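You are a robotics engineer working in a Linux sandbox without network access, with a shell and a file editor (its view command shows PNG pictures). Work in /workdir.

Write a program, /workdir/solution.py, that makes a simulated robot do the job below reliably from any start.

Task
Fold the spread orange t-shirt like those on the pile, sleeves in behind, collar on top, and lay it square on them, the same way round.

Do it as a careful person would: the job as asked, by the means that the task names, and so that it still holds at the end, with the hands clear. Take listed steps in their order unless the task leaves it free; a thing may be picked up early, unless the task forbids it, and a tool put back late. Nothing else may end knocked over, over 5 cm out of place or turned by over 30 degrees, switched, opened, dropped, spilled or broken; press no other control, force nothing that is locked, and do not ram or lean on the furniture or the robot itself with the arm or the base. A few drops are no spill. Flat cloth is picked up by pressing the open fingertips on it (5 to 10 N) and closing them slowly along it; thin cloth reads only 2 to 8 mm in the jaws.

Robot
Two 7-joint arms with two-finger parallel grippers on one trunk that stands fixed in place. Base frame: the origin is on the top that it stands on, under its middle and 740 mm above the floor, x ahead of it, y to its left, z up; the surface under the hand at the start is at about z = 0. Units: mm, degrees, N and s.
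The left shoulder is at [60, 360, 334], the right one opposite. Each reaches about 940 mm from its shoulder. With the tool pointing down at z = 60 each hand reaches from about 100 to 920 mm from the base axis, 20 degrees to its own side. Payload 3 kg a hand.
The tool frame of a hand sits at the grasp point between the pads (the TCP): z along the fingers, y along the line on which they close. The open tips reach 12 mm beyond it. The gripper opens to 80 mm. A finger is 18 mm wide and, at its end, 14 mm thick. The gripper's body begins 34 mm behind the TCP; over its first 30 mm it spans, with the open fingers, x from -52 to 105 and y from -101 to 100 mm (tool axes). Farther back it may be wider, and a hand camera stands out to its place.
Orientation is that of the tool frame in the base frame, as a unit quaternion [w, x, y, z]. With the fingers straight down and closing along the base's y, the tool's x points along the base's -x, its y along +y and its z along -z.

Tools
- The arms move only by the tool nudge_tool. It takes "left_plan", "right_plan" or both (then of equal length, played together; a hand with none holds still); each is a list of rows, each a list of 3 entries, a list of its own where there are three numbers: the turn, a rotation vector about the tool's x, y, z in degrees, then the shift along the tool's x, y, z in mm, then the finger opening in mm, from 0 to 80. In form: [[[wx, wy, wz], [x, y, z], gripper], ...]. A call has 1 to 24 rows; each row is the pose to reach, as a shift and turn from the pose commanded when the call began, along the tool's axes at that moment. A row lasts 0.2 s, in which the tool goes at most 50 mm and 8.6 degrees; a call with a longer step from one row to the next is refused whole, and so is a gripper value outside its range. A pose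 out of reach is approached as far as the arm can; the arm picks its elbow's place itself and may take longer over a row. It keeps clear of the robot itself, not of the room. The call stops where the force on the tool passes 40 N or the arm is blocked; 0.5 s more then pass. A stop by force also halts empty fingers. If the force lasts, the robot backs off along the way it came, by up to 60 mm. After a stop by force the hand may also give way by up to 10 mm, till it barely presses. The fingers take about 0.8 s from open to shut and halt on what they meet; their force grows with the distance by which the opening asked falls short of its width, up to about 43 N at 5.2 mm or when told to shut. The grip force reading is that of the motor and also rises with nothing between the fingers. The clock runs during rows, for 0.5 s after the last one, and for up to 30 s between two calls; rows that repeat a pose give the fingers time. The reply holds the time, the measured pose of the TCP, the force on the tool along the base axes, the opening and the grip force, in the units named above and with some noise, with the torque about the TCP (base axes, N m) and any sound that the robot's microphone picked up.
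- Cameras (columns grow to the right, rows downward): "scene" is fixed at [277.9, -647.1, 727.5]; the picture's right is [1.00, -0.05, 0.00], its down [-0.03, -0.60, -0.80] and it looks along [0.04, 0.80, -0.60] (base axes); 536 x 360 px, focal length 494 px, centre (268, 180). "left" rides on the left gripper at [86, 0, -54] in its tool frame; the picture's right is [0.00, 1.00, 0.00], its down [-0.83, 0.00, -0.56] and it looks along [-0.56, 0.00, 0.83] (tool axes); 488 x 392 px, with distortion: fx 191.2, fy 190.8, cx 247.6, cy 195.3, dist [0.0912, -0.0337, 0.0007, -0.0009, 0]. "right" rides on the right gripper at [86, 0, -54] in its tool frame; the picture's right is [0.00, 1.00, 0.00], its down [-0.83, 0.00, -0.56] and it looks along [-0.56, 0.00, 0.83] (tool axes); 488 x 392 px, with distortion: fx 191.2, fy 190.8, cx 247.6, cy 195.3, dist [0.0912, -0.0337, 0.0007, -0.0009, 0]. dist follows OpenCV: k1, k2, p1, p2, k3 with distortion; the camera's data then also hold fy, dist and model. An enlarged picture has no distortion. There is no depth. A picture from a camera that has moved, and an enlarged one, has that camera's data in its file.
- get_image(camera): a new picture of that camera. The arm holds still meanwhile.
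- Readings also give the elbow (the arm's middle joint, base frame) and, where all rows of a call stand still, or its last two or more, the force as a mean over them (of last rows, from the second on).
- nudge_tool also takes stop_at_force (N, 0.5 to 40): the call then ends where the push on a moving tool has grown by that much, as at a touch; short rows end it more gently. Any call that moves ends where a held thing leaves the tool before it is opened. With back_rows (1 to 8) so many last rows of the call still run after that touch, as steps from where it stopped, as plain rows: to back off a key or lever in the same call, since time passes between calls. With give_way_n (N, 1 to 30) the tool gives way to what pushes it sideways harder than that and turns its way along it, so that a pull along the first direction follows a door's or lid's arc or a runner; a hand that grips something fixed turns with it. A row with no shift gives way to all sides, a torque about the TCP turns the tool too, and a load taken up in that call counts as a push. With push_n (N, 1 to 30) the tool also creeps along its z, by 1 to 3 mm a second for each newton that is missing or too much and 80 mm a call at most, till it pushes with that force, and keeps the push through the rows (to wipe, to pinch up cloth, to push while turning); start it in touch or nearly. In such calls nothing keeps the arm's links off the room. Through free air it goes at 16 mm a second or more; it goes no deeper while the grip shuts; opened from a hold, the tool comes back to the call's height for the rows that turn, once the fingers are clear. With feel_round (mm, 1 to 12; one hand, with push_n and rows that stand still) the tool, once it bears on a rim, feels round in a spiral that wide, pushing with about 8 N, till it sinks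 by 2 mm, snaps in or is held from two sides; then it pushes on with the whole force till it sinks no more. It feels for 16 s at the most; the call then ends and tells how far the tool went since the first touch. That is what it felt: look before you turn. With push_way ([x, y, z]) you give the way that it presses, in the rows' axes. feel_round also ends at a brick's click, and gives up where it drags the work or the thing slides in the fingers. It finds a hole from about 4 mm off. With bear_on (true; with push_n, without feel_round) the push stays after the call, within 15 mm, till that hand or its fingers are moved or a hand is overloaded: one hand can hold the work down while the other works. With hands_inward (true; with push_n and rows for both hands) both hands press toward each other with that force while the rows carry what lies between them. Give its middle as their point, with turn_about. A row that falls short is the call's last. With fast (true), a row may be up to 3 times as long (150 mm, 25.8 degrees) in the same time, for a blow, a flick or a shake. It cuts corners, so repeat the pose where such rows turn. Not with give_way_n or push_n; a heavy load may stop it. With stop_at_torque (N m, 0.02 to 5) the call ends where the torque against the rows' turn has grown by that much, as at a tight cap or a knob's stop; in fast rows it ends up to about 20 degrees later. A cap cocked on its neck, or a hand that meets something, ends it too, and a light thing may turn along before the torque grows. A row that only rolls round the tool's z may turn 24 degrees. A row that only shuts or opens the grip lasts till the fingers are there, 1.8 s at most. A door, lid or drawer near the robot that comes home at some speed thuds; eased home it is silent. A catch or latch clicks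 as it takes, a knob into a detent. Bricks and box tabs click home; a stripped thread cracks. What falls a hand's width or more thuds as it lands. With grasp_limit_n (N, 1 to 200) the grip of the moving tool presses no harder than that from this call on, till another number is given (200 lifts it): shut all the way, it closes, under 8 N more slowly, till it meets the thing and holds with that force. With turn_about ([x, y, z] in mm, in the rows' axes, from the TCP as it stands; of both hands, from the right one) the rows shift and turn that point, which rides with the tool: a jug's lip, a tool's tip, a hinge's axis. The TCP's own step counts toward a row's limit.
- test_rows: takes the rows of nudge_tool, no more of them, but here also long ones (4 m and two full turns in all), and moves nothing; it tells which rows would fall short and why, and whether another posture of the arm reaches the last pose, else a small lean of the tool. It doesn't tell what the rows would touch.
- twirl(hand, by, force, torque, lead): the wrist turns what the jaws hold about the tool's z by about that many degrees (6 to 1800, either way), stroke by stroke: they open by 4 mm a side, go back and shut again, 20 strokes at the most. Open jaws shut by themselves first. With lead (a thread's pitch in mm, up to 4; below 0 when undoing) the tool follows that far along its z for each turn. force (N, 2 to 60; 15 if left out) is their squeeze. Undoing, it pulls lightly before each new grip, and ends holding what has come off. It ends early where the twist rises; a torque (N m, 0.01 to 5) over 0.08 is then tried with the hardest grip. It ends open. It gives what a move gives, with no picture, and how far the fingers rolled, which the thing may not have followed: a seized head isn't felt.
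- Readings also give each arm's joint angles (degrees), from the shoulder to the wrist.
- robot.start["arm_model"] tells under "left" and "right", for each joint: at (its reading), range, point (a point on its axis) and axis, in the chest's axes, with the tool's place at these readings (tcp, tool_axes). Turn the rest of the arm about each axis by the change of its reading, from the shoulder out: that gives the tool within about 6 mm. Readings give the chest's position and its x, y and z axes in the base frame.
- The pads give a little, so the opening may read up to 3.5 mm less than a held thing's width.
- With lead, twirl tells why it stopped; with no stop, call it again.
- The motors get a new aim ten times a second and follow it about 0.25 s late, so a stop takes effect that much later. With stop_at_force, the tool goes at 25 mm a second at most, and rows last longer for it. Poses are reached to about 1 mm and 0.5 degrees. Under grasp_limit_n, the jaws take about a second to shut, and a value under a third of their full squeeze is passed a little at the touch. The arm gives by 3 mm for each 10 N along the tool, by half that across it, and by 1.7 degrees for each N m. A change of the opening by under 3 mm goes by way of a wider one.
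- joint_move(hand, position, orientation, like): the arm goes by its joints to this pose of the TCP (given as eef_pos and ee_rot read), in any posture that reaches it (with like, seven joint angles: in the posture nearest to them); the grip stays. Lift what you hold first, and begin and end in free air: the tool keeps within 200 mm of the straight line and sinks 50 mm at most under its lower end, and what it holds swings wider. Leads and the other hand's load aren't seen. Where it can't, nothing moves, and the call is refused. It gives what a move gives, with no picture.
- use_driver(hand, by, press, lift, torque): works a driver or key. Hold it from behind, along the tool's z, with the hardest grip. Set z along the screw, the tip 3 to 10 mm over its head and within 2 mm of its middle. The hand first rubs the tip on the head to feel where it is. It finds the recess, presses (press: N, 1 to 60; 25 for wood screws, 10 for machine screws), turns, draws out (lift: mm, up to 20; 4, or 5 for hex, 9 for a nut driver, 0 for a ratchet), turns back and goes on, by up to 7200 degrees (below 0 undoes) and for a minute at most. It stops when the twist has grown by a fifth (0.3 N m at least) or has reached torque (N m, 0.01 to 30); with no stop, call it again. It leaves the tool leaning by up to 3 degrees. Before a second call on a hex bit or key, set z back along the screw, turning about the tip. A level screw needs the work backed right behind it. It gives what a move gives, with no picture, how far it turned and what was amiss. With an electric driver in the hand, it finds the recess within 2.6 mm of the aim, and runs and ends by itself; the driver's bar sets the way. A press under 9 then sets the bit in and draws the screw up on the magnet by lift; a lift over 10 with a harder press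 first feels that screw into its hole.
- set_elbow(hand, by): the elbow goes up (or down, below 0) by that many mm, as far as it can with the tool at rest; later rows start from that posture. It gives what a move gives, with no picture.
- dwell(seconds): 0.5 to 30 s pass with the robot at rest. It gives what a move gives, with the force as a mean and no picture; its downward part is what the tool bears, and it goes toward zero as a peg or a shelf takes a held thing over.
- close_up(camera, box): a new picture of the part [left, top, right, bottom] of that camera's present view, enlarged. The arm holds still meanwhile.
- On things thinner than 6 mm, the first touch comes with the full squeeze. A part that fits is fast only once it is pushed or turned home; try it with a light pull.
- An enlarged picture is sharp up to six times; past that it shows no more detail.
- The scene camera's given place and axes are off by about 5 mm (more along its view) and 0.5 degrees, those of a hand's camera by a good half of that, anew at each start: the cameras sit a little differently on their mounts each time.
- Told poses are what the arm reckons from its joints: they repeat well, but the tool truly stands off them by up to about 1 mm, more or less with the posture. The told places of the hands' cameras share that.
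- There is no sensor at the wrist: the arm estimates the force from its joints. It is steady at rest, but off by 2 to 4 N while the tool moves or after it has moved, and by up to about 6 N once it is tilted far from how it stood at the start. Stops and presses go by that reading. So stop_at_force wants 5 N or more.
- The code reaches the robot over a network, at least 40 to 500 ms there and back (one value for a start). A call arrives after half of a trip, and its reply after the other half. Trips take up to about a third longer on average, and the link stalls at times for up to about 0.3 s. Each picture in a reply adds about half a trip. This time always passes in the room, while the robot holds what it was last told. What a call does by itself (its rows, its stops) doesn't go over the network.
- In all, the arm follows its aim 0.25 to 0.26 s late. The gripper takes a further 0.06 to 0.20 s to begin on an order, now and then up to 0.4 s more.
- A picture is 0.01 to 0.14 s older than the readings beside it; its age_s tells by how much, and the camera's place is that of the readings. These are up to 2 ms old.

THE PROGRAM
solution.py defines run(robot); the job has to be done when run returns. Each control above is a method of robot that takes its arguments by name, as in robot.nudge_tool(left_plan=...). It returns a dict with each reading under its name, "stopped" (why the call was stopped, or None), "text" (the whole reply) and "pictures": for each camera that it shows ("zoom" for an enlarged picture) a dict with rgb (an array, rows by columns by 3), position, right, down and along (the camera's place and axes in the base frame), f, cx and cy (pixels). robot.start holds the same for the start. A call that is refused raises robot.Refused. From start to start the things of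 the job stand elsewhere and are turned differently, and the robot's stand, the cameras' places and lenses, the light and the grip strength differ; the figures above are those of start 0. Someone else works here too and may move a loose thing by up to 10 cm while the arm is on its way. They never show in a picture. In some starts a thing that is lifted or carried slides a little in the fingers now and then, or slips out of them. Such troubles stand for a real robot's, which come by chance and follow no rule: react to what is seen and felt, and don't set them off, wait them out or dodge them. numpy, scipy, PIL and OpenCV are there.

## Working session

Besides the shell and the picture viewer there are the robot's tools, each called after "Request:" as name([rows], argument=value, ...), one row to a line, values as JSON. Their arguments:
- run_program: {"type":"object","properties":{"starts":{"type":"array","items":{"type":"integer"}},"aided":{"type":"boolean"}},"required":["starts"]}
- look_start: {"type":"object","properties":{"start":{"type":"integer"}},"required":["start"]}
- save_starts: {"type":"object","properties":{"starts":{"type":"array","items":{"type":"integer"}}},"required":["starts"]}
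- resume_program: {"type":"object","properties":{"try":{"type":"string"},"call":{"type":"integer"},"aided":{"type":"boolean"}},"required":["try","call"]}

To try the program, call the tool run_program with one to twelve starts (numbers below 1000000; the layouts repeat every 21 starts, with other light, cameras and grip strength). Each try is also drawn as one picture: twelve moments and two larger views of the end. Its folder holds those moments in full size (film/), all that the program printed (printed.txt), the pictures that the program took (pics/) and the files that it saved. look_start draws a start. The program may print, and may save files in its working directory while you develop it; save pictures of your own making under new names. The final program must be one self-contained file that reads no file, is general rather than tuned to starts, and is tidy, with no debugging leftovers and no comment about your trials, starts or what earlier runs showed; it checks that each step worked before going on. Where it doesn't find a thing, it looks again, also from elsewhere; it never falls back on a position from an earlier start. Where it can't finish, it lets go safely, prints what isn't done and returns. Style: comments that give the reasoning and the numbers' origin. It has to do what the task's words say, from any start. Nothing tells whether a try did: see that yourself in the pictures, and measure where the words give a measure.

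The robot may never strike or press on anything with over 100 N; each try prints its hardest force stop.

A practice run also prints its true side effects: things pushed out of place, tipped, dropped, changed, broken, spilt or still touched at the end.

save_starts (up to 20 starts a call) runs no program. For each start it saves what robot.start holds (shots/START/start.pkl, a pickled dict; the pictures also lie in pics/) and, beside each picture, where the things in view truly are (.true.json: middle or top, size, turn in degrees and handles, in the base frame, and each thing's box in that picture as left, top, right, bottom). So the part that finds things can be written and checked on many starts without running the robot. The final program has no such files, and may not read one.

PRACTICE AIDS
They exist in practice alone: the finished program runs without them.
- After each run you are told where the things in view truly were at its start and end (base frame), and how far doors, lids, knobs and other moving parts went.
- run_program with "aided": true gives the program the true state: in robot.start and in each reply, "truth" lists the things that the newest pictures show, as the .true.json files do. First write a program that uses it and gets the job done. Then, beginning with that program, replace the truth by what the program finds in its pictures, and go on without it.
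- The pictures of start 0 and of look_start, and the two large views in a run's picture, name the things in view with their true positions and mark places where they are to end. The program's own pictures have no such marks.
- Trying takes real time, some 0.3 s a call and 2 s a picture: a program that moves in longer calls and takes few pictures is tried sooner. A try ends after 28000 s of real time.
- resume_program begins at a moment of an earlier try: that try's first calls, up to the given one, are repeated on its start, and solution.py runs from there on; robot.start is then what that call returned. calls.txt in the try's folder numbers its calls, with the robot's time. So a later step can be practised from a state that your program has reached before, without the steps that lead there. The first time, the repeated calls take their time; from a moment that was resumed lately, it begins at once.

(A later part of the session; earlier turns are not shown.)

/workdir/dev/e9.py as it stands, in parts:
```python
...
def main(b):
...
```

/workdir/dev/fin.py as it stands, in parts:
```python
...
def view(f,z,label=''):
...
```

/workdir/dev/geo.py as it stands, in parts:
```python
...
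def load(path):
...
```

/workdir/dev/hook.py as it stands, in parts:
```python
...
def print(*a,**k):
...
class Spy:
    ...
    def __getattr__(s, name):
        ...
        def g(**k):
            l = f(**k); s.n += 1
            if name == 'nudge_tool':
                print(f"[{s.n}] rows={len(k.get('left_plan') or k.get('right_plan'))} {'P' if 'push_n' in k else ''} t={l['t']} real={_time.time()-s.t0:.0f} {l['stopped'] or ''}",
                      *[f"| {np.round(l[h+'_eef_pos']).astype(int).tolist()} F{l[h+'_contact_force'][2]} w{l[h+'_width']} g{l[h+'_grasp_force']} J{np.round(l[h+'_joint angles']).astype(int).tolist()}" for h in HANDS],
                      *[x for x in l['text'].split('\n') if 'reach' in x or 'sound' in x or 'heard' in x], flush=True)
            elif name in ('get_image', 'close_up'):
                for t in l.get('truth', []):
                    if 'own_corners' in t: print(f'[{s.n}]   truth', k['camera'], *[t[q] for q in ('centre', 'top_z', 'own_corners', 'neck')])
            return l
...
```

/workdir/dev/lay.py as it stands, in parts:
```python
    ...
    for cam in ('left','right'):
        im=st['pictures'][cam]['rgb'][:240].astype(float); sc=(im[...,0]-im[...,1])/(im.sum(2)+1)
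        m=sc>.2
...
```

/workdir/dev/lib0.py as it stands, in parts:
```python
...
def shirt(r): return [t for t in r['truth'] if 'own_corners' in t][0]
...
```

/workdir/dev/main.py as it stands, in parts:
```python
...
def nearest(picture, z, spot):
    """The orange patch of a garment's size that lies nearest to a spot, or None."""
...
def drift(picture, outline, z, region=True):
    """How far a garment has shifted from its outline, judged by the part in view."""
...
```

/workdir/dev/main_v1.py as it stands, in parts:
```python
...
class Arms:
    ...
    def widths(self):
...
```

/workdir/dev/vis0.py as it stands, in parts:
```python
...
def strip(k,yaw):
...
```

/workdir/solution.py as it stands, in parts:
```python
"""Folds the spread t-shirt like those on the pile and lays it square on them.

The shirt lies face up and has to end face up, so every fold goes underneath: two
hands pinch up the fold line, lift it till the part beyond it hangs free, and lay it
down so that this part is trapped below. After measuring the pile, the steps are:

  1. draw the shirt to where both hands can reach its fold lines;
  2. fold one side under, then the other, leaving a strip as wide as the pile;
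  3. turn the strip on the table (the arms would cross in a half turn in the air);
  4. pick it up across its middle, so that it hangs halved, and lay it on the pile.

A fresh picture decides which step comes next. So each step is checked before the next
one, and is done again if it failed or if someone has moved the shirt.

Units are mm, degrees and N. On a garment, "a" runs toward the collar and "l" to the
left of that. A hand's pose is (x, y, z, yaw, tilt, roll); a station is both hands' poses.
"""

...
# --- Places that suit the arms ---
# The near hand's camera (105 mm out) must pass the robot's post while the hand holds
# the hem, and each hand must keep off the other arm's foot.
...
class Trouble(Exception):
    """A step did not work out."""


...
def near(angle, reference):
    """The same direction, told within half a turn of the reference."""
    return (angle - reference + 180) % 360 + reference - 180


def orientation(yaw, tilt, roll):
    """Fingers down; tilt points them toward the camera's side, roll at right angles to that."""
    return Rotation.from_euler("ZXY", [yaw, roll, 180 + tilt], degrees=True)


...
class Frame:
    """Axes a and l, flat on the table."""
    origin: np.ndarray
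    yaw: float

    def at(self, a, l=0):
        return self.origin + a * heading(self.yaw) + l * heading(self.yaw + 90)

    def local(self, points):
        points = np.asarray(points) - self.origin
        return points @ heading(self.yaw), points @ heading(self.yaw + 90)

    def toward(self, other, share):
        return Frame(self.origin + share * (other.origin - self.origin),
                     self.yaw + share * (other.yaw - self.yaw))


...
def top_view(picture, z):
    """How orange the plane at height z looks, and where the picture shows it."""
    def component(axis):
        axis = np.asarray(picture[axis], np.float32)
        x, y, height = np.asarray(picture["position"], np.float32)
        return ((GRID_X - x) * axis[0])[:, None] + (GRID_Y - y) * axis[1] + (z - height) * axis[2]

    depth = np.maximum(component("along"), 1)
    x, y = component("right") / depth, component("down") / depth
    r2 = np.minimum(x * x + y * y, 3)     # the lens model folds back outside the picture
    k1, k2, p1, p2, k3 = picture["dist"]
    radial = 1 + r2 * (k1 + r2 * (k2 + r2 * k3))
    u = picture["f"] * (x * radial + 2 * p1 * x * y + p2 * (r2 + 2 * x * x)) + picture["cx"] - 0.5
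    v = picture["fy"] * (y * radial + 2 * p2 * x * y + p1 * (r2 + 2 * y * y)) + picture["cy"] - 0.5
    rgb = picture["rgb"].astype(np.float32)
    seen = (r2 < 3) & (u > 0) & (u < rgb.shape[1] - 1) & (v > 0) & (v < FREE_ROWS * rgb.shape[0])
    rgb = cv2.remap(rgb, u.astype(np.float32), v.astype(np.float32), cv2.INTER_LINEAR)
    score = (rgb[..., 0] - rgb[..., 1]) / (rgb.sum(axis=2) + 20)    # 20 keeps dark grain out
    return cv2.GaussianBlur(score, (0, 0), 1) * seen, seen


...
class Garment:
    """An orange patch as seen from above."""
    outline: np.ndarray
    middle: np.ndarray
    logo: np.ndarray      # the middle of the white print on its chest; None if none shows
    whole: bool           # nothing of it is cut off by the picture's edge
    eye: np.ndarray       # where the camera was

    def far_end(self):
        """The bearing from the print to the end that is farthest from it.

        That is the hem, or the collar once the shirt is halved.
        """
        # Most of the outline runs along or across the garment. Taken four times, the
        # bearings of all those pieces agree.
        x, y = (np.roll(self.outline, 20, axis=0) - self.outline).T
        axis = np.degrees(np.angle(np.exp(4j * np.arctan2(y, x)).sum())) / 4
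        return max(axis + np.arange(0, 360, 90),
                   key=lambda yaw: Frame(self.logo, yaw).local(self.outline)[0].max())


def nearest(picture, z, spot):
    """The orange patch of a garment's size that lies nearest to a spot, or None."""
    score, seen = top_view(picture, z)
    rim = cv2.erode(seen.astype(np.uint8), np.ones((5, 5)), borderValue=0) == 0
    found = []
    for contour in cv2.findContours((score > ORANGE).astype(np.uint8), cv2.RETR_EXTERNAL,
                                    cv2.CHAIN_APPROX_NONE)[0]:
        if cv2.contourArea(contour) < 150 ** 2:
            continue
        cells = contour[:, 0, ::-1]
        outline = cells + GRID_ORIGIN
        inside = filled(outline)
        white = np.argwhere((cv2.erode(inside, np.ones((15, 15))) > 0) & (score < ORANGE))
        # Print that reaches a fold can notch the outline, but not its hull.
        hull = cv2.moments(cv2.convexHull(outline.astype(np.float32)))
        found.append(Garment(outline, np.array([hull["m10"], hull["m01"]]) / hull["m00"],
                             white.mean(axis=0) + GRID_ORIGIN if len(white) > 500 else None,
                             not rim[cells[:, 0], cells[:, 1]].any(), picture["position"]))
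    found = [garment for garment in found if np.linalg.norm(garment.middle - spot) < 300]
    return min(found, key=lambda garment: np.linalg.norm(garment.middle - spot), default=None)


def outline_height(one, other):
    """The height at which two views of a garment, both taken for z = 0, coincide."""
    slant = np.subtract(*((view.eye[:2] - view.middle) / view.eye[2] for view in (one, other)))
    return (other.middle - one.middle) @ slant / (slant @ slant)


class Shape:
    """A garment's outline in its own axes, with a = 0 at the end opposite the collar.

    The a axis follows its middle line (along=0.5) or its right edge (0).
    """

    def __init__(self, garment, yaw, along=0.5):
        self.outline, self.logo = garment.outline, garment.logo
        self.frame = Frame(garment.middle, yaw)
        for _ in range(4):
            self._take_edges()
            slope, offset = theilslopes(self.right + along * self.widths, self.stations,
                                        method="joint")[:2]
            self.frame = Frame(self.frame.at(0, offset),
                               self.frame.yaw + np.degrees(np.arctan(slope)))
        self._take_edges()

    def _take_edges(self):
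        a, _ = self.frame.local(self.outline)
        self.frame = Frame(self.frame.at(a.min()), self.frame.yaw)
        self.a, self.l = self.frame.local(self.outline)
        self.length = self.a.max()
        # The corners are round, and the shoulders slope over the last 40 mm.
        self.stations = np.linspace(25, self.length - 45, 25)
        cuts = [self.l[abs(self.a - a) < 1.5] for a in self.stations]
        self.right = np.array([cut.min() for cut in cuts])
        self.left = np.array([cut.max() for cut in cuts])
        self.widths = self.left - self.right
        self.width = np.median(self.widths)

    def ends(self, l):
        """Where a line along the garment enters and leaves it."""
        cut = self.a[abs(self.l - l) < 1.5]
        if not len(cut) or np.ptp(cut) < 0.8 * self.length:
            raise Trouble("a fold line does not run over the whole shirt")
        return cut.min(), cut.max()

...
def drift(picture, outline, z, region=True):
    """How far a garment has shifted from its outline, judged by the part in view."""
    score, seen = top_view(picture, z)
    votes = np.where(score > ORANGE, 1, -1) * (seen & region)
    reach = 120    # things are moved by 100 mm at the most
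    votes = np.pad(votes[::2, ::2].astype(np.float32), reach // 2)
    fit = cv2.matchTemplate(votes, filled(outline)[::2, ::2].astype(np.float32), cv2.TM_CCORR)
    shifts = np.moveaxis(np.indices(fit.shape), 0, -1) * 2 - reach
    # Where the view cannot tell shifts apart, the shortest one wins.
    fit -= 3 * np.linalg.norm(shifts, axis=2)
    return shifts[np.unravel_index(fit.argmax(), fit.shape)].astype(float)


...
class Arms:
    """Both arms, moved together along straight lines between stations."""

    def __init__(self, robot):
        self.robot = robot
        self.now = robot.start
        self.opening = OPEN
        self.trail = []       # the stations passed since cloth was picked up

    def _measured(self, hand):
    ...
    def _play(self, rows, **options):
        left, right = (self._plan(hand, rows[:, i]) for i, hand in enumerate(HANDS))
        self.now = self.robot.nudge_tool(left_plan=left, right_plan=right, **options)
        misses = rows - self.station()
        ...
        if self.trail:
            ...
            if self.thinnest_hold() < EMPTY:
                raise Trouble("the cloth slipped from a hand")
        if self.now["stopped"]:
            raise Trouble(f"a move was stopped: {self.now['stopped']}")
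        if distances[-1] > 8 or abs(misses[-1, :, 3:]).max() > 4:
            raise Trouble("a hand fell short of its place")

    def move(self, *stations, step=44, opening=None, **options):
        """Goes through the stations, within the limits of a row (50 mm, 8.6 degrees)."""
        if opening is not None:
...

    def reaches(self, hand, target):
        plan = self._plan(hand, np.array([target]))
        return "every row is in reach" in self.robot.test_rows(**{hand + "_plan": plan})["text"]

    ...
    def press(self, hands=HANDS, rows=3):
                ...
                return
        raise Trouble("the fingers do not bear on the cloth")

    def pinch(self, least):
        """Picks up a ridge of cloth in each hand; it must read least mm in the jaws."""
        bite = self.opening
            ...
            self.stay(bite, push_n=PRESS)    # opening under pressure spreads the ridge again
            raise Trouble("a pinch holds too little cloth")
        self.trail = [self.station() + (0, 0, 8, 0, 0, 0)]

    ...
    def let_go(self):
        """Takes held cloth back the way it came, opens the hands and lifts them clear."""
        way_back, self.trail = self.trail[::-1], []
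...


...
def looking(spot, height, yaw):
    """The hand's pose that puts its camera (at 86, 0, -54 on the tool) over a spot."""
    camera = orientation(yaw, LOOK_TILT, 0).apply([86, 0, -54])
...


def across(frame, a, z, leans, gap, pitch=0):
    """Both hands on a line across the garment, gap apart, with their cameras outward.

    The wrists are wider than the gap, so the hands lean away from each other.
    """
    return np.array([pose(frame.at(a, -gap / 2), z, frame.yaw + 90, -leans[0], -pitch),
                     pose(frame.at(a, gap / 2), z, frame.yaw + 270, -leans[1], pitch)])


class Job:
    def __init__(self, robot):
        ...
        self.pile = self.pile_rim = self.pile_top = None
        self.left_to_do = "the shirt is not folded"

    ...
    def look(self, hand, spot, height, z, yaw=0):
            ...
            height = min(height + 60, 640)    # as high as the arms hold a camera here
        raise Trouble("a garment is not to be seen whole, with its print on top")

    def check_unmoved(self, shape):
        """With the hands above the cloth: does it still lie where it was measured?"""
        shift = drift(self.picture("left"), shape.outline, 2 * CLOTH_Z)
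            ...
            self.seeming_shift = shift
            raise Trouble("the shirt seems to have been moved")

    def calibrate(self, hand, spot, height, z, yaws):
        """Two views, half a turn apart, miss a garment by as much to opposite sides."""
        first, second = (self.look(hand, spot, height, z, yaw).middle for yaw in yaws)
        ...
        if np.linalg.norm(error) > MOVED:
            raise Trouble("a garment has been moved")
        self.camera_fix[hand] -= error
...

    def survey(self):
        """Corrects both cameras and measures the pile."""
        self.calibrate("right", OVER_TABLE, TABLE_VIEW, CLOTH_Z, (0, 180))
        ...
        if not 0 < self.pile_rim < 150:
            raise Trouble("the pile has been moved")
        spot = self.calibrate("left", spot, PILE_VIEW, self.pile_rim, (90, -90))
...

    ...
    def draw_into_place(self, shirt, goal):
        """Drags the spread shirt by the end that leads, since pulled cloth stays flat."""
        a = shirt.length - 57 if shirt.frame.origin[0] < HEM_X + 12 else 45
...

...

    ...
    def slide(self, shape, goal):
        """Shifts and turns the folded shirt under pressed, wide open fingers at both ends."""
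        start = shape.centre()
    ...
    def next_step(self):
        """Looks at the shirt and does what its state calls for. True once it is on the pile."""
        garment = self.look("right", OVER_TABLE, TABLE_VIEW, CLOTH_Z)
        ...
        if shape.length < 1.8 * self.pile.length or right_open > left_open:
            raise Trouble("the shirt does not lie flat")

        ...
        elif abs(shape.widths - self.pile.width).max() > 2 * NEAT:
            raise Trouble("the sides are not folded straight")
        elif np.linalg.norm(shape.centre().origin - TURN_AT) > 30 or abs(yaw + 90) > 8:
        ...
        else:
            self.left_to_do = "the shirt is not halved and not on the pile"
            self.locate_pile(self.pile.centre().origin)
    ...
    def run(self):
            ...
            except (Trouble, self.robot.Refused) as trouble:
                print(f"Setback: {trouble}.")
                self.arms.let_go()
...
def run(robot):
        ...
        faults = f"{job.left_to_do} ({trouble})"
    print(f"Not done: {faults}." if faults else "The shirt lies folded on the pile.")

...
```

View /workdir/runs/019_start331/pics/092_left.png

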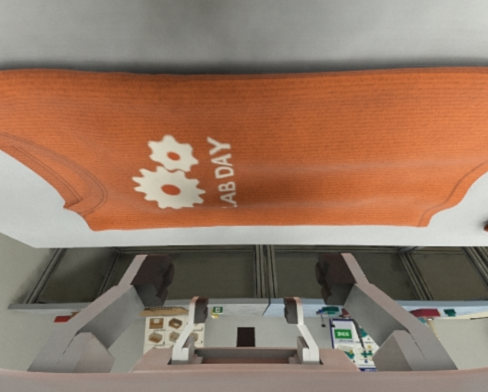

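View /workdir/runs/019_start331/pics/102_left.png

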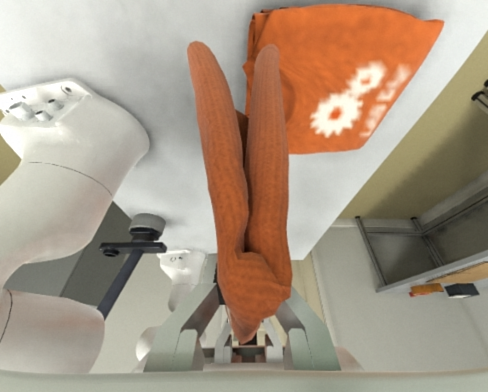

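```bash
cd /workdir && cat > dev/t4.py <<'E'
import sys,glob,re; sys.path.insert(0,'dev')
import geo,numpy as np,cv2
from main import *
for d in sorted(glob.glob('runs/019*')):
    log=open(d+'/log.txt').read()
    m=re.search(r'# right camera off by \[(.*)\]',log); fix=-np.array(m.group(1).split(),float)
    allp=sorted(glob.glob(d+'/pics/*right.png')+glob.glob(d+'/pics/*left.png'),key=lambda f:f.split('/')[-1])
    last=None;n=0;out=d[-3:]
    for f in allp[2:]:
        p=geo.load(f)
        if 'right' in f: p['position']=p['position']+(*fix,0); last=nearest(p,4,(340,-30))
        elif p['position'][2]<230 and n<5:
            n+=1; out+='  '+'/'.join(f'{np.linalg.norm(drift(p,last.outline,z)):.0f}' for z in ((4,8) if n<4 else (4,8,12,16)))
    print(out)
E
python3 dev/t4.py
```

```text
327  4/2  4/4  2/4  4/4/4/4  18/10/6/10
328  7/12  3/6  4/4  2/4/6/4  14/13/15/22
329  2/4  4/6  4/6  2/2/4/4  17/11/10/17
330  2/3  3/4  2/2  2/3/3/3  18/12/4/13
331  6/4  3/4  3/2  0/0/2/2  22/14/9/2
332  4/4  6/8  6/6  3/3/4/4  13/11/8/12
333  9/8  3/6  4/6  6/8/6/4  17/15/12/19
334
335
336  4/2  6/4  3/4  0/2/2/3  26/18/11/6
337  4/0  2/0  4/4  6/6/4/4  20/15/7/8
338  4/6  4/7  2/4  3/4/2/0  11/10/16/27
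```

```bash
cd /workdir && cp dev/main.py dev/main_v2.py && cat > dev/main.py <<'E'
"""Folds the spread t-shirt like those on the pile and lays it square on them.

The shirt lies face up and has to end face up, so every fold goes underneath: two
hands pinch up the fold line, lift it till the part beyond it hangs free, and lay it
down so that this part is trapped below. After measuring the pile, the steps are:

  1. draw the shirt to where both hands can reach its fold lines;
  2. fold one side under, then the other, leaving a strip as wide as the pile;
  3. turn the strip on the table (the arms would cross in a half turn in the air);
  4. pick it up across its middle, so that it hangs halved, and lay it on the pile.

A fresh picture decides which step comes next. So each step is checked before the next
one, and is done again if it failed or if someone has moved the shirt.

Units are mm, degrees and N. On a garment, "a" runs toward the collar and "l" to the
left of that. A hand's pose is (x, y, z, yaw, tilt, roll); a station is both hands' poses.
"""

from contextlib import suppress
from dataclasses import dataclass

import cv2
import numpy as np
from scipy.spatial.transform import Rotation
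from scipy.stats import theilslopes

HANDS = ("left", "right")
MOST_STEPS = 14      # twice the seven that are needed, measuring and last look included
NEAT = 25            # the task's limit for the size and for each edge

# --- The gripper ---
OPEN = 80
PRESS = 7            # the middle of the 5 to 10 N that pick up cloth
TIPS = 12            # how far the fingertips reach past the TCP
TOUCH_Z = TIPS + 8   # leaves room for the cloth and a little air
HOVER_Z = 110        # clear of raised folds, with the cloth in view of the hand cameras
EMPTY = 1.0          # cloth reads 2 mm or more in the jaws

# --- The cameras ---
LOOK_TILT = 18       # turns the part of the picture that is free of fingers straight down
FREE_ROWS = 0.62     # the share of a hand camera's picture that lies above its fingers
TABLE_VIEW = 610     # camera heights; that part reaches 0.54 of the height to all sides
PILE_VIEW = 420
ORANGE = 0.125       # (R - G) / (R + G + B): half way between the cloth and a grey top
CLOTH_Z = 4          # the edge of cloth that lies on the table
FOLD_Z = 11          # a folded shirt is about 22 mm thick, and widest half way up
MOVED = 18           # three times what a camera is off by
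GRID_X = np.arange(-100, 760, dtype=np.float32)     # the top and a margin, at 1 mm
GRID_Y = np.arange(-520, 760, dtype=np.float32)
GRID_ORIGIN = np.array([GRID_X[0], GRID_Y[0]], float)

# --- Places that suit the arms ---
# The near hand's camera (105 mm out) must pass the robot's post while the hand holds
# the hem, and each hand must keep off the other arm's foot.
HEM_X, HEM_Y = 132, (-35, -15)
TURN_AT = np.array([420.0, -10.0])     # the middle of the turned strip
OVER_TABLE = (340, -30)                # a camera here sees all that both arms reach
OVER_LEFT = (440, 440)                 # and here the left arm's own side
# Out of the other camera's view. A hand that comes within 330 mm of its own shoulder
# makes the elbow swing round, so the left one goes to the hem by way of a gate.
PARKED = {"left": (460, 280, 280, 0, 0, 0), "right": (480, -260, 280, 0, 0, 0)}
GATE = (330, 60, 190, 0, 0, 0)

# --- The side folds ---
SIDE_BITE = 36       # gathers a ridge that holds, yet narrow enough for a crisp fold
ROLL = 4             # a fold's round edge ends this far outside the pinched line
SPREAD = 8           # the strip widens by this much as its layers are halved

# --- Halving ---
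# The top layer must draw the flaps below it into the jaws, or they would fall open in
# the air. That takes the widest bite, and hands well inside the strip's edges.
HALVING_BITE = 76
HALVING_GAP = 120
HALVING_HOLD = 5.5   # the top layer alone reads about 4 mm, with a flap 7 mm or more
LEANS = (20, 24)     # so that the wrists pass; the right one is at the end of its reach
HEM_EXTRA = 6        # the fold lies this far above the middle: the hem ends at the collar


class Trouble(Exception):
    """A step did not work out."""


# ------------------------------------------------------------------------- geometry

def heading(yaw):
    return np.array([np.cos(np.radians(yaw)), np.sin(np.radians(yaw))])


def near(angle, reference):
    """The same direction, told within half a turn of the reference."""
    return (angle - reference + 180) % 360 + reference - 180


def orientation(yaw, tilt, roll):
    """Fingers down; tilt points them toward the camera's side, roll at right angles to that."""
    return Rotation.from_euler("ZXY", [yaw, roll, 180 + tilt], degrees=True)


def pose(spot, z, yaw=0, tilt=0, roll=0):
    return (*spot, z, yaw, tilt, roll)


@dataclass
class Frame:
    """Axes a and l, flat on the table."""
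    origin: np.ndarray
    yaw: float

    def at(self, a, l=0):
        return self.origin + a * heading(self.yaw) + l * heading(self.yaw + 90)

    def local(self, points):
        points = np.asarray(points) - self.origin
        return points @ heading(self.yaw), points @ heading(self.yaw + 90)

    def toward(self, other, share):
        return Frame(self.origin + share * (other.origin - self.origin),
                     self.yaw + share * (other.yaw - self.yaw))


# --------------------------------------------------------------------------- vision

def top_view(picture, z):
    """How orange the plane at height z looks, and where the picture shows it."""
    def component(axis):
        axis = np.asarray(picture[axis], np.float32)
        x, y, height = np.asarray(picture["position"], np.float32)
        return ((GRID_X - x) * axis[0])[:, None] + (GRID_Y - y) * axis[1] + (z - height) * axis[2]

    depth = np.maximum(component("along"), 1)
    x, y = component("right") / depth, component("down") / depth
    r2 = np.minimum(x * x + y * y, 3)     # the lens model folds back outside the picture
    k1, k2, p1, p2, k3 = picture["dist"]
    radial = 1 + r2 * (k1 + r2 * (k2 + r2 * k3))
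    u = picture["f"] * (x * radial + 2 * p1 * x * y + p2 * (r2 + 2 * x * x)) + picture["cx"] - 0.5
    v = picture["fy"] * (y * radial + 2 * p2 * x * y + p1 * (r2 + 2 * y * y)) + picture["cy"] - 0.5
    rgb = picture["rgb"].astype(np.float32)
    seen = (r2 < 3) & (u > 0) & (u < rgb.shape[1] - 1) & (v > 0) & (v < FREE_ROWS * rgb.shape[0])
    rgb = cv2.remap(rgb, u.astype(np.float32), v.astype(np.float32), cv2.INTER_LINEAR)
    score = (rgb[..., 0] - rgb[..., 1]) / (rgb.sum(axis=2) + 20)    # 20 keeps dark grain out
    return cv2.GaussianBlur(score, (0, 0), 1) * seen, seen


def filled(outline):
    mask = np.zeros((len(GRID_X), len(GRID_Y)), np.uint8)
    cv2.fillPoly(mask, [np.round(outline - GRID_ORIGIN)[:, ::-1].astype(np.int32)], 1)
    return mask


@dataclass
class Garment:
    """An orange patch as seen from above."""
    outline: np.ndarray
    middle: np.ndarray
    logo: np.ndarray      # the middle of the white print on its chest; None if none shows
    whole: bool           # nothing of it is cut off by the picture's edge
    eye: np.ndarray       # where the camera was

    def far_end(self):
        """The bearing from the print to the end that is farthest from it.

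        That is the hem, or the collar once the shirt is halved.
        """
        # Most of the outline runs along or across the garment. Taken four times, the
        # bearings of all those pieces (20 mm long, to even out the grid) agree.
        x, y = (np.roll(self.outline, 20, axis=0) - self.outline).T
        axis = np.degrees(np.angle(np.exp(4j * np.arctan2(y, x)).sum())) / 4
        return max(axis + np.arange(0, 360, 90),
                   key=lambda yaw: Frame(self.logo, yaw).local(self.outline)[0].max())


def nearest(picture, z, spot):
    """The orange patch of a garment's size that lies nearest to a spot, or None."""
    score, seen = top_view(picture, z)
    rim = cv2.erode(seen.astype(np.uint8), np.ones((5, 5)), borderValue=0) == 0
    found = []
    for contour in cv2.findContours((score > ORANGE).astype(np.uint8), cv2.RETR_EXTERNAL,
                                    cv2.CHAIN_APPROX_NONE)[0]:
        if cv2.contourArea(contour) < 150 ** 2:     # half of a folded shirt
            continue
        cells = contour[:, 0, ::-1]
        outline = cells + GRID_ORIGIN
        inside = cv2.erode(filled(outline), np.ones((15, 15))) > 0    # past the blurred edge
        white = np.argwhere(inside & (score < ORANGE))
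        # Print that reaches a fold can notch the outline, but not its hull.
        hull = cv2.moments(cv2.convexHull(outline.astype(np.float32)))
        found.append(Garment(outline, np.array([hull["m10"], hull["m01"]]) / hull["m00"],
                             white.mean(axis=0) + GRID_ORIGIN if len(white) > 500 else None,
                             not rim[cells[:, 0], cells[:, 1]].any(), picture["position"]))
    # A patch that is farther off than 300 mm is the other garment.
    found = [garment for garment in found if np.linalg.norm(garment.middle - spot) < 300]
    return min(found, key=lambda garment: np.linalg.norm(garment.middle - spot), default=None)


def outline_height(one, other):
    """The height at which two views of a garment, both taken for z = 0, coincide."""
    slant = np.subtract(*((view.eye[:2] - view.middle) / view.eye[2] for view in (one, other)))
    return (other.middle - one.middle) @ slant / (slant @ slant)


class Shape:
    """A garment's outline in its own axes, with a = 0 at the end opposite the collar.

    The a axis follows its middle line (along=0.5) or its right edge (0).
    """

    def __init__(self, garment, yaw, along=0.5):
        self.outline, self.logo = garment.outline, garment.logo
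        self.frame = Frame(garment.middle, yaw)
        for _ in range(4):
            self._take_edges()
            # A fit by medians, so that a sleeve does not pull the line aside.
            slope, offset = theilslopes(self.right + along * self.widths, self.cuts,
                                        method="joint")[:2]
            self.frame = Frame(self.frame.at(0, offset),
                               self.frame.yaw + np.degrees(np.arctan(slope)))
        self._take_edges()

    def _take_edges(self):
        a, _ = self.frame.local(self.outline)
        self.frame = Frame(self.frame.at(a.min()), self.frame.yaw)
        self.a, self.l = self.frame.local(self.outline)
        self.length = self.a.max()
        # The corners are round, and the shoulders slope over the last 40 mm.
        self.cuts = np.linspace(25, self.length - 45, 25)
        crossings = [self.l[abs(self.a - a) < 1.5] for a in self.cuts]
        self.right = np.array([l.min() for l in crossings])
        self.left = np.array([l.max() for l in crossings])
        self.widths = self.left - self.right
        self.width = np.median(self.widths)

    def ends(self, l):
        """Where a line along the garment enters and leaves it."""
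        a = self.a[abs(self.l - l) < 1.5]
        if not len(a) or np.ptp(a) < 0.8 * self.length:
            raise Trouble("a fold line does not run over the whole shirt")
        return a.min(), a.max()

    def centre(self):
        return Frame(self.frame.at(self.length / 2, np.median(self.left + self.right) / 2),
                     self.frame.yaw)


def drift(picture, outline, z, region=True):
    """How far a garment has shifted from its outline, judged by the part in view."""
    score, seen = top_view(picture, z)
    votes = np.where(score > ORANGE, 1, -1) * (seen & region)
    reach = 120    # things are moved by 100 mm at the most
    votes = np.pad(votes[::2, ::2].astype(np.float32), reach // 2)
    fit = cv2.matchTemplate(votes, filled(outline)[::2, ::2].astype(np.float32), cv2.TM_CCORR)
    shifts = np.moveaxis(np.indices(fit.shape), 0, -1) * 2 - reach
    # Where the view cannot tell shifts apart, the shortest one wins.
    fit -= 3 * np.linalg.norm(shifts, axis=2)
    return shifts[np.unravel_index(fit.argmax(), fit.shape)].astype(float)


# ----------------------------------------------------------------------------- arms

class Arms:
    """Both arms, moved together along straight lines between stations."""

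    def __init__(self, robot):
        self.robot = robot
        self.now = robot.start
        self.opening = OPEN
        self.trail = []       # the stations passed since cloth was picked up

    def _measured(self, hand):
        w, x, y, z = self.now[hand + "_ee_rot"]
        return np.array(self.now[hand + "_eef_pos"], float), Rotation.from_quat([x, y, z, w])

    def station(self):
        poses = []
        # The left wrist has most of its travel clockwise, the right one anticlockwise.
        for hand, mid_travel in zip(HANDS, (-45, 90)):
            position, rotation = self._measured(hand)
            yaw, roll, tilt = (rotation * orientation(0, 0, 0).inv()).as_euler("ZXY", degrees=True)
            poses.append([*position, near(yaw, mid_travel), tilt, roll])
        return np.array(poses)

    def thinnest_hold(self):
        return min(self.now[hand + "_width"] for hand in HANDS)

    def _plan(self, hand, poses):
        position, rotation = self._measured(hand)
        back = rotation.inv()
        return [[(back * orientation(*row[3:])).as_rotvec(degrees=True).tolist(),
                 back.apply(row[:3] - position).tolist(), self.opening] for row in poses]

    def _play(self, rows, exact=True, **options):
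        left, right = (self._plan(hand, rows[:, i]) for i, hand in enumerate(HANDS))
        self.now = self.robot.nudge_tool(left_plan=left, right_plan=right, **options)
        misses = rows - self.station()
        distances = np.linalg.norm(misses[..., :3], axis=2).max(axis=1)
        if self.trail:
            self.trail += list(rows[:distances.argmin() + 1])
            if self.thinnest_hold() < EMPTY:
                raise Trouble("the cloth slipped from a hand")
        if self.now["stopped"]:
            raise Trouble(f"a move was stopped: {self.now['stopped']}")
        # Eight times what a pose is reached to, which allows for give under a press.
        if exact and (distances[-1] > 8 or abs(misses[-1, :, 3:]).max() > 4):
            raise Trouble("a hand fell short of its place")

    def move(self, *stations, step=44, opening=None, **options):
        """Goes through the stations, within the limits of a row (50 mm, 8.6 degrees)."""
        if opening is not None:
            self.opening = opening
        rows, last = [], self.station()
        for station in stations:
            change = np.asarray(station, float) - last
            count = int(np.ceil(max(np.linalg.norm(change[:, :3], axis=1).max() / step,
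                                    np.linalg.norm(change[:, 3:], axis=1).max() / 7.6, 0.1)))
            rows += [last + change * (i + 1) / count for i in range(count)]
            last = rows[-1]
        for part in np.array_split(np.array(rows), -(-len(rows) // 24)):    # 24 rows a call
            self._play(part, **options)

    def reaches(self, hand, target):
        plan = self._plan(hand, np.array([target]))
        return "every row is in reach" in self.robot.test_rows(**{hand + "_plan": plan})["text"]

    def stay(self, opening, rows=1, hands=HANDS, **options):
        self.opening = opening
        plans = {hand + "_plan": [[[0, 0, 0], [0, 0, 0], opening]] * rows for hand in hands}
        self.now = self.robot.nudge_tool(**plans, **options)

    def rise(self, by, **options):
        self.move(self.station() + (0, 0, by, 0, 0, 0), **options)

    def feel_height(self, hand):
        """Creeps down till the hand sinks no more, and tells the height of its fingertips."""
        # The force reading is too far off to tell a touch; in free air it sinks 10 mm or more.
        for _ in range(8):
            before = self._measured(hand)[0][2]
            self.stay(self.opening, rows=12, hands=[hand], push_n=PRESS)
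            after = self._measured(hand)[0][2]
            if before - after < 2:
                return after - TIPS
        raise Trouble("the fingers find nothing to bear on")

    def press(self):
        """Creeps down the last few mm, till both hands bear on the cloth."""
        for _ in range(5):
            self.stay(self.opening, rows=3, push_n=PRESS)
            if min(self.now[hand + "_contact_force"][2] for hand in HANDS) > 0.6 * PRESS:
                return
        raise Trouble("the fingers do not bear on the cloth")

    def pinch(self, least):
        """Picks up a ridge of cloth in each hand; it must read least mm in the jaws."""
        bite = self.opening
        self.press()
        self.stay(0, push_n=PRESS)
        if self.thinnest_hold() < least:
            self.stay(bite, push_n=PRESS)    # opening under pressure spreads the ridge again
            raise Trouble("a pinch holds too little cloth")
        self.trail = [self.station() + (0, 0, 8, 0, 0, 0)]    # the way back ends off the table

    def release(self, opening):
        self.trail = []
        self.stay(opening)

    def let_go(self):
        """Takes held cloth back the way it came, opens the hands and lifts them clear."""
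        way_back, self.trail = self.trail[::-1], []
        if way_back:
            with suppress(Trouble, self.robot.Refused):
                self.move(*way_back, exact=False)
        self.release(max(self.opening, 30))
        if self.station()[:, 2].min() < HOVER_Z:
            with suppress(Trouble, self.robot.Refused):
                self.rise(60, exact=False)


# -------------------------------------------------------------------------- the job

def looking(spot, height, yaw):
    """The hand's pose that puts its camera (at 86, 0, -54 on the tool) over a spot."""
    camera = orientation(yaw, LOOK_TILT, 0).apply([86, 0, -54])
    return pose(spot - camera[:2], height - camera[2], yaw, LOOK_TILT)


def across(frame, a, z, leans=LEANS, gap=HALVING_GAP, pitch=0):
    """Both hands on a line across the garment, gap apart, with their cameras outward.

    The wrists are wider than the gap, so the hands lean away from each other.
    With pitch, the fingers of both point toward the collar's end.
    """
    return np.array([pose(frame.at(a, -gap / 2), z, frame.yaw + 90, -leans[0], -pitch),
                     pose(frame.at(a, gap / 2), z, frame.yaw + 270, -leans[1], pitch)])


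class Job:
    def __init__(self, robot):
        self.robot = robot
        self.arms = Arms(robot)
        self.camera_fix = {hand: np.zeros(2) for hand in HANDS}    # turns with the hand
        self.seeming_shift = np.zeros(2)
        self.pile = self.pile_rim = self.pile_top = None
        self.on_pile = False
        self.left_to_do = "the shirt is not folded"

    # --- Looking ---

    def picture(self, hand):
        return self.robot.get_image(camera=hand)["pictures"][hand]

    def look(self, hand, spot, height, z, yaw=0):
        """Finds the garment nearest to a spot, looking from higher up and aside if need be."""
        spot = np.array(spot, float)
        fix = Frame(np.zeros(2), yaw).at(*self.camera_fix[hand])
        for aside in ((0, 0), (0, 0), (60, -100), (-40, 100)):
            self.arms.move([looking(spot + aside, height, yaw) if name == hand else PARKED[name]
                            for name in HANDS], opening=OPEN)
            picture = self.picture(hand)
            picture = {**picture, "position": np.add(picture["position"], (*fix, 0))}
            garment = nearest(picture, z, spot)
            if garment and garment.whole and garment.logo is not None:
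                return garment
            if garment:    # go over the part that shows, as far as the arm reaches
                spot = np.clip(garment.middle, (280, spot[1] - 150), (480, spot[1] + 150))
            height = min(height + 60, 640)    # as high as the arms hold a camera here
        raise Trouble("a garment is not to be seen whole, with its print on top")

    def check_unmoved(self, shape, z):
        """With the hands above the cloth: does it still lie where it was measured?"""
        shift = drift(self.picture("left"), shape.outline, z)
        # This view is slanted, so thick cloth can seem shifted. A shift that shows
        # again after the shirt was measured afresh is of that kind.
        known, self.seeming_shift = self.seeming_shift, np.zeros(2)
        if min(np.linalg.norm(shift), np.linalg.norm(shift - known)) > MOVED:
            self.seeming_shift = shift
            raise Trouble("the shirt seems to have been moved")

    def calibrate(self, hand, spot, height, z, yaws):
        """Two views, half a turn apart, miss a garment by as much to opposite sides."""
        first, second = (self.look(hand, spot, height, z, yaw).middle for yaw in yaws)
        error = np.array(Frame(second, yaws[0]).local(first)) / 2
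        if np.linalg.norm(error) > MOVED:
            raise Trouble("a garment has been moved")
        self.camera_fix[hand] -= error
        return (first + second) / 2

    def survey(self):
        """Corrects both cameras and measures the pile."""
        self.calibrate("right", OVER_TABLE, TABLE_VIEW, CLOTH_Z, (0, 180))
        spot = self.look("left", OVER_LEFT, PILE_VIEW, 0).middle
        # The outline is taken at the height that the camera itself finds for it, so that
        # the camera's error along its view does not scale the pile.
        self.pile_rim = outline_height(*(self.look("left", spot + (0, aside), PILE_VIEW, 0)
                                         for aside in (-100, 100)))
        if not 0 < self.pile_rim < 150:    # no pile of shirts gives such a height
            raise Trouble("the pile has been moved")
        spot = self.calibrate("left", spot, PILE_VIEW, self.pile_rim, (90, -90))
        # That error is too much for laying the shirt down, so a light touch finds the top.
        seeming_top = self.pile_rim + FOLD_Z
        self.arms.move([pose(spot, seeming_top + MOVED + TOUCH_Z), PARKED["right"]])
        self.pile_top = self.arms.feel_height("left")
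        self.arms.rise(60)
        if abs(self.pile_top - seeming_top) > MOVED:
            raise Trouble("the pile is not as high as it looked")
        self.locate_pile(spot)

    def locate_pile(self, spot):
        garment = self.look("left", spot, PILE_VIEW, self.pile_rim)
        self.pile = Shape(garment, near(garment.far_end(), -180))

    # --- Moving the shirt on the table ---

    def draw_into_place(self, shirt, goal):
        """Drags the spread shirt by the end that leads, since pulled cloth stays flat."""
        # The fingers bear just below the shoulders or above the hem, well inside the sides.
        a = shirt.length - 57 if shirt.frame.origin[0] < HEM_X + 12 else 45
        l = 0.74 * shirt.widths[0] / 2

        def hands(frame, z):
            return [pose(frame.at(a, side * l), height, frame.yaw)
                    for side, height in zip((1, -1), np.broadcast_to(z, 2))]

        self.arms.move(hands(shirt.frame, HOVER_Z), opening=30)
        self.check_unmoved(shirt, CLOTH_Z)
        self.arms.move(hands(shirt.frame, TOUCH_Z - 2))
        self.arms.press()
        # The pads grip cloth better than the table does, so a light press takes it along.
        self.arms.move(hands(goal, self.arms.station()[:, 2]), step=12, push_n=5)
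        self.arms.rise(60)

    def slide(self, shape, goal):
        """Shifts and turns the folded shirt under pressed, wide open fingers at both ends."""
        start = shape.centre()
        # The hands bear 70 mm inside the ends, and the near one stays clear of the post.
        arm = shape.length / 2 - max(70, HEM_X + 30 - shape.frame.origin[0])
        bulge = 25 * abs(goal.yaw - start.yaw) / 90    # keeps a turning end off the far edge

        def hands(share, z):
            frame, z = start.toward(goal, share), np.broadcast_to(z, 2)
            inward = (bulge * np.sin(np.pi * share), 0)
            return [pose(frame.at(-arm) - inward, z[0], frame.yaw),
                    pose(frame.at(arm) - inward, z[1], frame.yaw + 180)]

        # The right hand makes its half turn high up, where its wrist has room for it.
        ways_in = [GATE if start.yaw > -45 else PARKED["left"], pose((560, -30), 300, 90)]
        self.arms.move(ways_in, hands(0, HOVER_Z), opening=OPEN)
        self.check_unmoved(shape, FOLD_Z)
        self.arms.move(hands(0, TOUCH_Z + 1))
        self.arms.press()
        z = self.arms.station()[:, 2]
        self.arms.move(*[hands(share, z) for share in np.linspace(0, 1, 21)[1:]], push_n=6)
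        self.arms.rise(70)

    # --- Folding ---

    def fold_under(self, shape, l, side, draw_taut):
        """Folds under what lies to one side (1 left, -1 right) of the line at l."""
        hem, shoulder = shape.ends(l)
        ends = hem + 15, shoulder - 16     # half a finger's width and a margin inside the edges
        flap = (side * (shape.l - l)).max()

        def hands(inward, z, taut=1.5):
            # The near hand is tilted a little, or its wrist would be at its limit.
            return [pose(shape.frame.at(a + out * taut, l - side * inward), z, shape.frame.yaw, tilt)
                    for a, out, tilt in zip(ends, (-1, 1), (5, 0))]

        self.arms.move([GATE, pose((560, -60), 300)], hands(0, HOVER_Z, 0), opening=SIDE_BITE)
        self.check_unmoved(shape, CLOTH_Z)
        self.arms.move(hands(0, TOUCH_Z - 2, 0))
        self.arms.pinch(least=EMPTY)
        # Up and inward at 45 degrees, the body peels off the table without being pulled
        # along, till the sleeve hangs free over the spot where its end is to lie.
        self.arms.move(hands(15, 50), hands(flap - 12, flap + 18), step=25)
        # On the way back, the sleeve's end catches on the table and the flap unrolls
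        # beneath the body. A little overshoot draws the body smooth, but only in the
        # first fold: in the second it would pull the first one open.
        if draw_taut:
            way = [hands(flap - 49, flap - 9), hands(-5, 32), hands(-18, 24)]
        else:
            way = [hands(flap - 44, flap - 11), hands(5, 36), hands(-3, 28)]
        self.arms.move(*way, step=18)
        self.arms.release(30)
        self.arms.rise(55)

    def halve(self, strip):
        """Lifts the strip by its middle and carries it to the pile's collar end.

        Returns how far apart the hands are.
        """
        fold = Frame(strip.centre().at(HEM_EXTRA), strip.frame.yaw)
        over = across(fold, 0, HOVER_Z + 20)
        # One hand comes in after the other, so that their bodies never sweep past each other.
        self.arms.move([PARKED["left"], pose(fold.at(0, 110), 300, 110)],
                       [pose(fold.at(-110, -110), 170, 0, -LEANS[0]), over[1]],
                       over, opening=HALVING_BITE)
        self.check_unmoved(strip, FOLD_Z)
        self.arms.move(across(fold, 0, TOUCH_Z + 2))
        self.arms.pinch(least=HALVING_HOLD)
        # Leaning hands creep toward each other as they press; 2 mm more keep the fold taut.
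        gap = np.linalg.norm(np.subtract(*self.arms.station()[:, :2])) + 2
        height = self.pile_top + strip.length / 2 + 24    # the ends pass over the pile
        self.arms.move(across(fold, 0, 60, gap=gap), across(fold, 0, height, gap=gap), step=25)
        goal = Frame(self.pile.frame.at(self.pile.length - 5), self.pile.frame.yaw)
        self.arms.move(*[across(fold.toward(goal, share), 0, height, gap=gap)
                         for share in np.linspace(0, 1, 21)[1:]])
        return gap

    def follow_pile(self):
        """With the shirt hanging over the pile's collar end: has the pile been moved?"""
        pile = self.pile
        a, _ = pile.frame.local(np.stack(np.meshgrid(GRID_X, GRID_Y, indexing="ij"), axis=-1))
        unhidden = a < pile.length / 2
        shift = drift(self.picture("left"), pile.outline, self.pile_rim, unhidden)
        if np.linalg.norm(shift) > NEAT:    # this slanted view cannot tell a smaller shift
            pile.frame = Frame(pile.frame.origin + shift, pile.frame.yaw)

    def lay_on_pile(self, half_length, gap):
        """Draws the hanging shirt over the pile's collar edge, which keeps both halves flat."""
        frame, edge, top = self.pile.frame, self.pile.length, self.pile_top
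        height = self.arms.station()[0, 2]
        # The ridge in the jaws unrolls by half the bite when they open.
        end = (edge - half_length + HALVING_BITE) / 2 - 1
        # The right arm reaches that far only if its hand leans more.
        last = next(((LEANS[0], lean) for lean in range(LEANS[1], 60, 2) if self.arms.reaches(
            "right", across(frame, end - 6, top + 33, (0, lean), gap)[1])), None)
        if last is None:
            raise Trouble("the pile is out of reach")
        # Slowly, so that the shirt does not swing. The pitch keeps the left wrist far
        # enough from its shoulder.
        self.arms.move(across(frame, edge + 27, height, LEANS, gap, pitch=18), step=12)

        # From here on, lifting the shirt again would only spoil it.
        self.arms.trail, self.on_pile = [], True
        self.left_to_do = "the shirt does not lie neatly on the pile"
        # The ends go down beside the pile. The hands then stay nearer to its edge than the
        # shirt is long, so the ends drape over that edge and come up on it last. The
        # fingertips stop a folded shirt's thickness above the pile.
        self.arms.move(across(frame, edge + 20, height - 45, LEANS, gap, pitch=18),
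                       across(frame, edge - 85, top + 150, LEANS, gap, pitch=15),
                       across(frame, end + 47, top + 45, last, gap, pitch=3),
                       across(frame, end, top + TIPS + 2 * FOLD_Z - 1, last, gap), step=14)
        self.arms.release(50)
        self.arms.move(across(frame, end - 4, top + 100, last, gap))

    def faults(self):
        """What is amiss with the shirt on the pile, or None."""
        pile = self.pile
        garment = self.look("left", pile.centre().origin, PILE_VIEW, self.pile_rim + 2 * FOLD_Z)
        a, l = pile.frame.local(garment.outline)
        low = np.array([a.min(), l.min() - pile.l.min()])
        high = np.array([a.max() - pile.length, l.max() - pile.l.max()])
        if abs(high - low).max() > NEAT:
            return f"the shirt's size is {abs(high - low).max():.0f} mm off the pile's"
        if abs(np.r_[low, high]).max() > NEAT:
            return f"an edge of the shirt is {abs(np.r_[low, high]).max():.0f} mm off the pile's"
        # The print shows that it lies face up and the same way round as those below it.
        if np.linalg.norm(np.subtract(pile.frame.local(garment.logo), pile.logo_place)) > NEAT:
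            return "the shirt's front does not lie as those on the pile"
        return None

    # --- The order of things ---

    def next_step(self):
        """Looks at the shirt and does what its state calls for."""
        garment = self.look("right", OVER_TABLE, TABLE_VIEW, CLOTH_Z)
        yaw, width = near(garment.far_end() + 180, 0), np.ptp(self.pile.l) - SPREAD
        _, l = Frame(garment.logo, yaw).local(garment.outline)
        # A spread sleeve reaches some 160 mm beyond the fold line.
        right_open, left_open = np.array([-l.min(), l.max()]) > width / 2 + 2 * NEAT
        shape = Shape(garment, yaw, along=0.5 if right_open == left_open else 0)
        hem, yaw = shape.frame.origin, shape.frame.yaw
        # Unhalved, it is twice as long as the pile; and the right side is folded first.
        if shape.length < 1.8 * self.pile.length or right_open > left_open:
            raise Trouble("the shirt does not lie flat")

        # Each fold follows the shirt as it lies. The bounds on its place are those
        # within which the arms can make that fold.
        if right_open:
            goal = Frame(np.array([HEM_X, np.clip(hem[1], *HEM_Y)]), 0)
            if np.linalg.norm(goal.origin - hem) > 12 or abs(yaw) > 3:
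                self.draw_into_place(shape, goal)
            else:
                self.fold_under(shape, ROLL - width / 2, side=-1, draw_taut=True)
        elif left_open:
            goal = Frame(np.array([HEM_X + shape.length / 2, HEM_Y[1]]), 0)
            along, aside = goal.local(shape.centre().origin)
            if abs(along) > 20 or abs(aside) > 50 or abs(yaw) > 8:
                self.slide(shape, goal)
            else:
                self.fold_under(shape, width - ROLL, side=1, draw_taut=False)
        elif abs(shape.widths - width).max() > 2 * NEAT:
            raise Trouble("the sides are not folded straight")
        elif np.linalg.norm(shape.centre().origin - TURN_AT) > 30 or abs(yaw + 90) > 8:
            self.slide(shape, Frame(TURN_AT, -90))
        else:
            self.left_to_do = "the shirt is not halved and not on the pile"
            self.locate_pile(self.pile.centre().origin)
            gap = self.halve(shape)
            self.follow_pile()
            self.lay_on_pile(shape.length / 2, gap)

    def run(self):
        """Returns what is not done, or None."""
        for _ in range(MOST_STEPS):
            try:
                if self.pile is None:
                    self.survey()
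                elif not self.on_pile:
                    self.next_step()
                else:
                    return self.faults()
            except (Trouble, self.robot.Refused) as trouble:
                print(f"Setback: {trouble}.")
                self.arms.let_go()
        return self.left_to_do


def run(robot):
    faults = Job(robot).run()
    print(f"Not done: {faults}." if faults else "The shirt lies folded on the pile.")
E
python3 - <<'E'
p='/workdir/dev/main.py'; s=open(p).read()
s=s.replace('''        self.outline, self.logo = garment.outline, garment.logo
        self.frame = Frame(garment.middle, yaw)''','''        self.outline = garment.outline
        self.frame = Frame(garment.middle, yaw)''')
s=s.replace('''                               self.frame.yaw + np.degrees(np.arctan(slope)))
        self._take_edges()
''','''                               self.frame.yaw + np.degrees(np.arctan(slope)))
        self._take_edges()
        self.logo = np.array(self.frame.local(garment.logo))
''')
s=s.replace("np.linalg.norm(np.subtract(pile.frame.local(garment.logo), pile.logo_place)) > NEAT","np.linalg.norm(pile.frame.local(garment.logo) - pile.logo) > NEAT")
s=s.replace("        self.width = np.median(self.widths)\n","")
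open(p,'w').write(s)
E
grep -n "\.width\b" dev/main.py; python3 -m pyflakes dev/main.py 2>/dev/null; awk 'length>101' dev/main.py; cat dev/dry.py
```

```text
def poly(P,fr):
    P=np.array([fr.at(*p) for p in P]); m=filled(P)
    k=cv2.findContours(m,cv2.RETR_EXTERNAL,cv2.CHAIN_APPROX_NONE)[0][0][:,0,::-1]+GRID_ORIGIN
    return Garment(k,1e5,np.argwhere(m).mean(0)+GRID_ORIGIN,fr.at(324,1),True)
def dev_run(robot):
    job=Job(robot); A=job.arms
    side=[(0,180),(297,180),(283,222),(378,272),(458,153),(495,58)]; fold=[(0,104),(478,104),(495,58)]
    mir=lambda P:[(a,-l) for a,l in P[::-1]]
    seq=[poly(side+mir(side),Frame(np.array([132.,-35]),0)),poly(side+mir(fold),Frame(np.array([132.,-66]),0)),poly(fold+mir(fold),Frame(np.array([132.,-50]),0)),poly(fold+mir(fold),Frame(np.array([420.,238]),-90))]
    def see(spot):
        A.move([PARKED['left'],looking(spot,580)],opening=80); return seq.pop(0)
    job.see_shirt=see; job.check_unmoved=lambda s:None; A.press=lambda:None; A.pinch=lambda least:None
    mv=A.move
    def move(*st,**k):
        k.pop('push_n',None); st=[np.array(x,float) for x in st]
        for x in st: x[:,2]=np.maximum(x[:,2],30)
        mv(*st,**k)
    A.move=move
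    try: job.run()
    except Trouble as t: print('TROUBLE',t)
```

```bash
cd /workdir && python3 - <<'E'
p='/workdir/dev/main.py'; s=open(p).read()
s=s.replace("        if abs(self.pile_top - seeming_top) > MOVED:\n","        if abs(self.pile_top - seeming_top) > 2 * FOLD_Z:    # more than a shirt's thickness\n")
open(p,'w').write(s)
E
cat > dev/dbg.py <<'E'

_drift=drift
def drift(*a,**k):
    r=_drift(*a,**k); print('# drift',r); return r
_Shape=Shape
class Shape(_Shape):
    def __init__(s,*a,**k):
        super().__init__(*a,**k); print(f'# shape {s.length:.0f} long origin {s.frame.origin.round(1)} yaw {s.frame.yaw:.1f}',s.widths.round()[::3],'logo',s.logo.round())
_faults=Job.faults
def faults(self):
    look=self.look
    def spy(*a,**k):
        g=look(*a,**k); a_,l=self.pile.frame.local(g.outline); s=_Shape(g,self.pile.frame.yaw)
        print('# final a',round(a_.min()),round(a_.max()),'of',round(self.pile.length),'l',round(l.min()),round(l.max()),'yaw',round(s.frame.yaw-self.pile.frame.yaw,1),s.widths.round()[::3],'logo',(self.pile.frame.local(g.logo)-self.pile.logo).round(),f'rim {self.pile_rim:.0f} top {self.pile_top:.0f}')
        return g
    self.look=spy
    return _faults(self)
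Job.faults=faults
E
cat dev/main.py dev/hook.py dev/dbg.py > solution.py && python3 -c "import solution" && python3 -c "print([ (s,s%21) for s in range(339,351)])"
```

```text
[(339, 3), (340, 4), (341, 5), (342, 6), (343, 7), (344, 8), (345, 9), (346, 10), (347, 11), (348, 12), (349, 13), (350, 14)]
```

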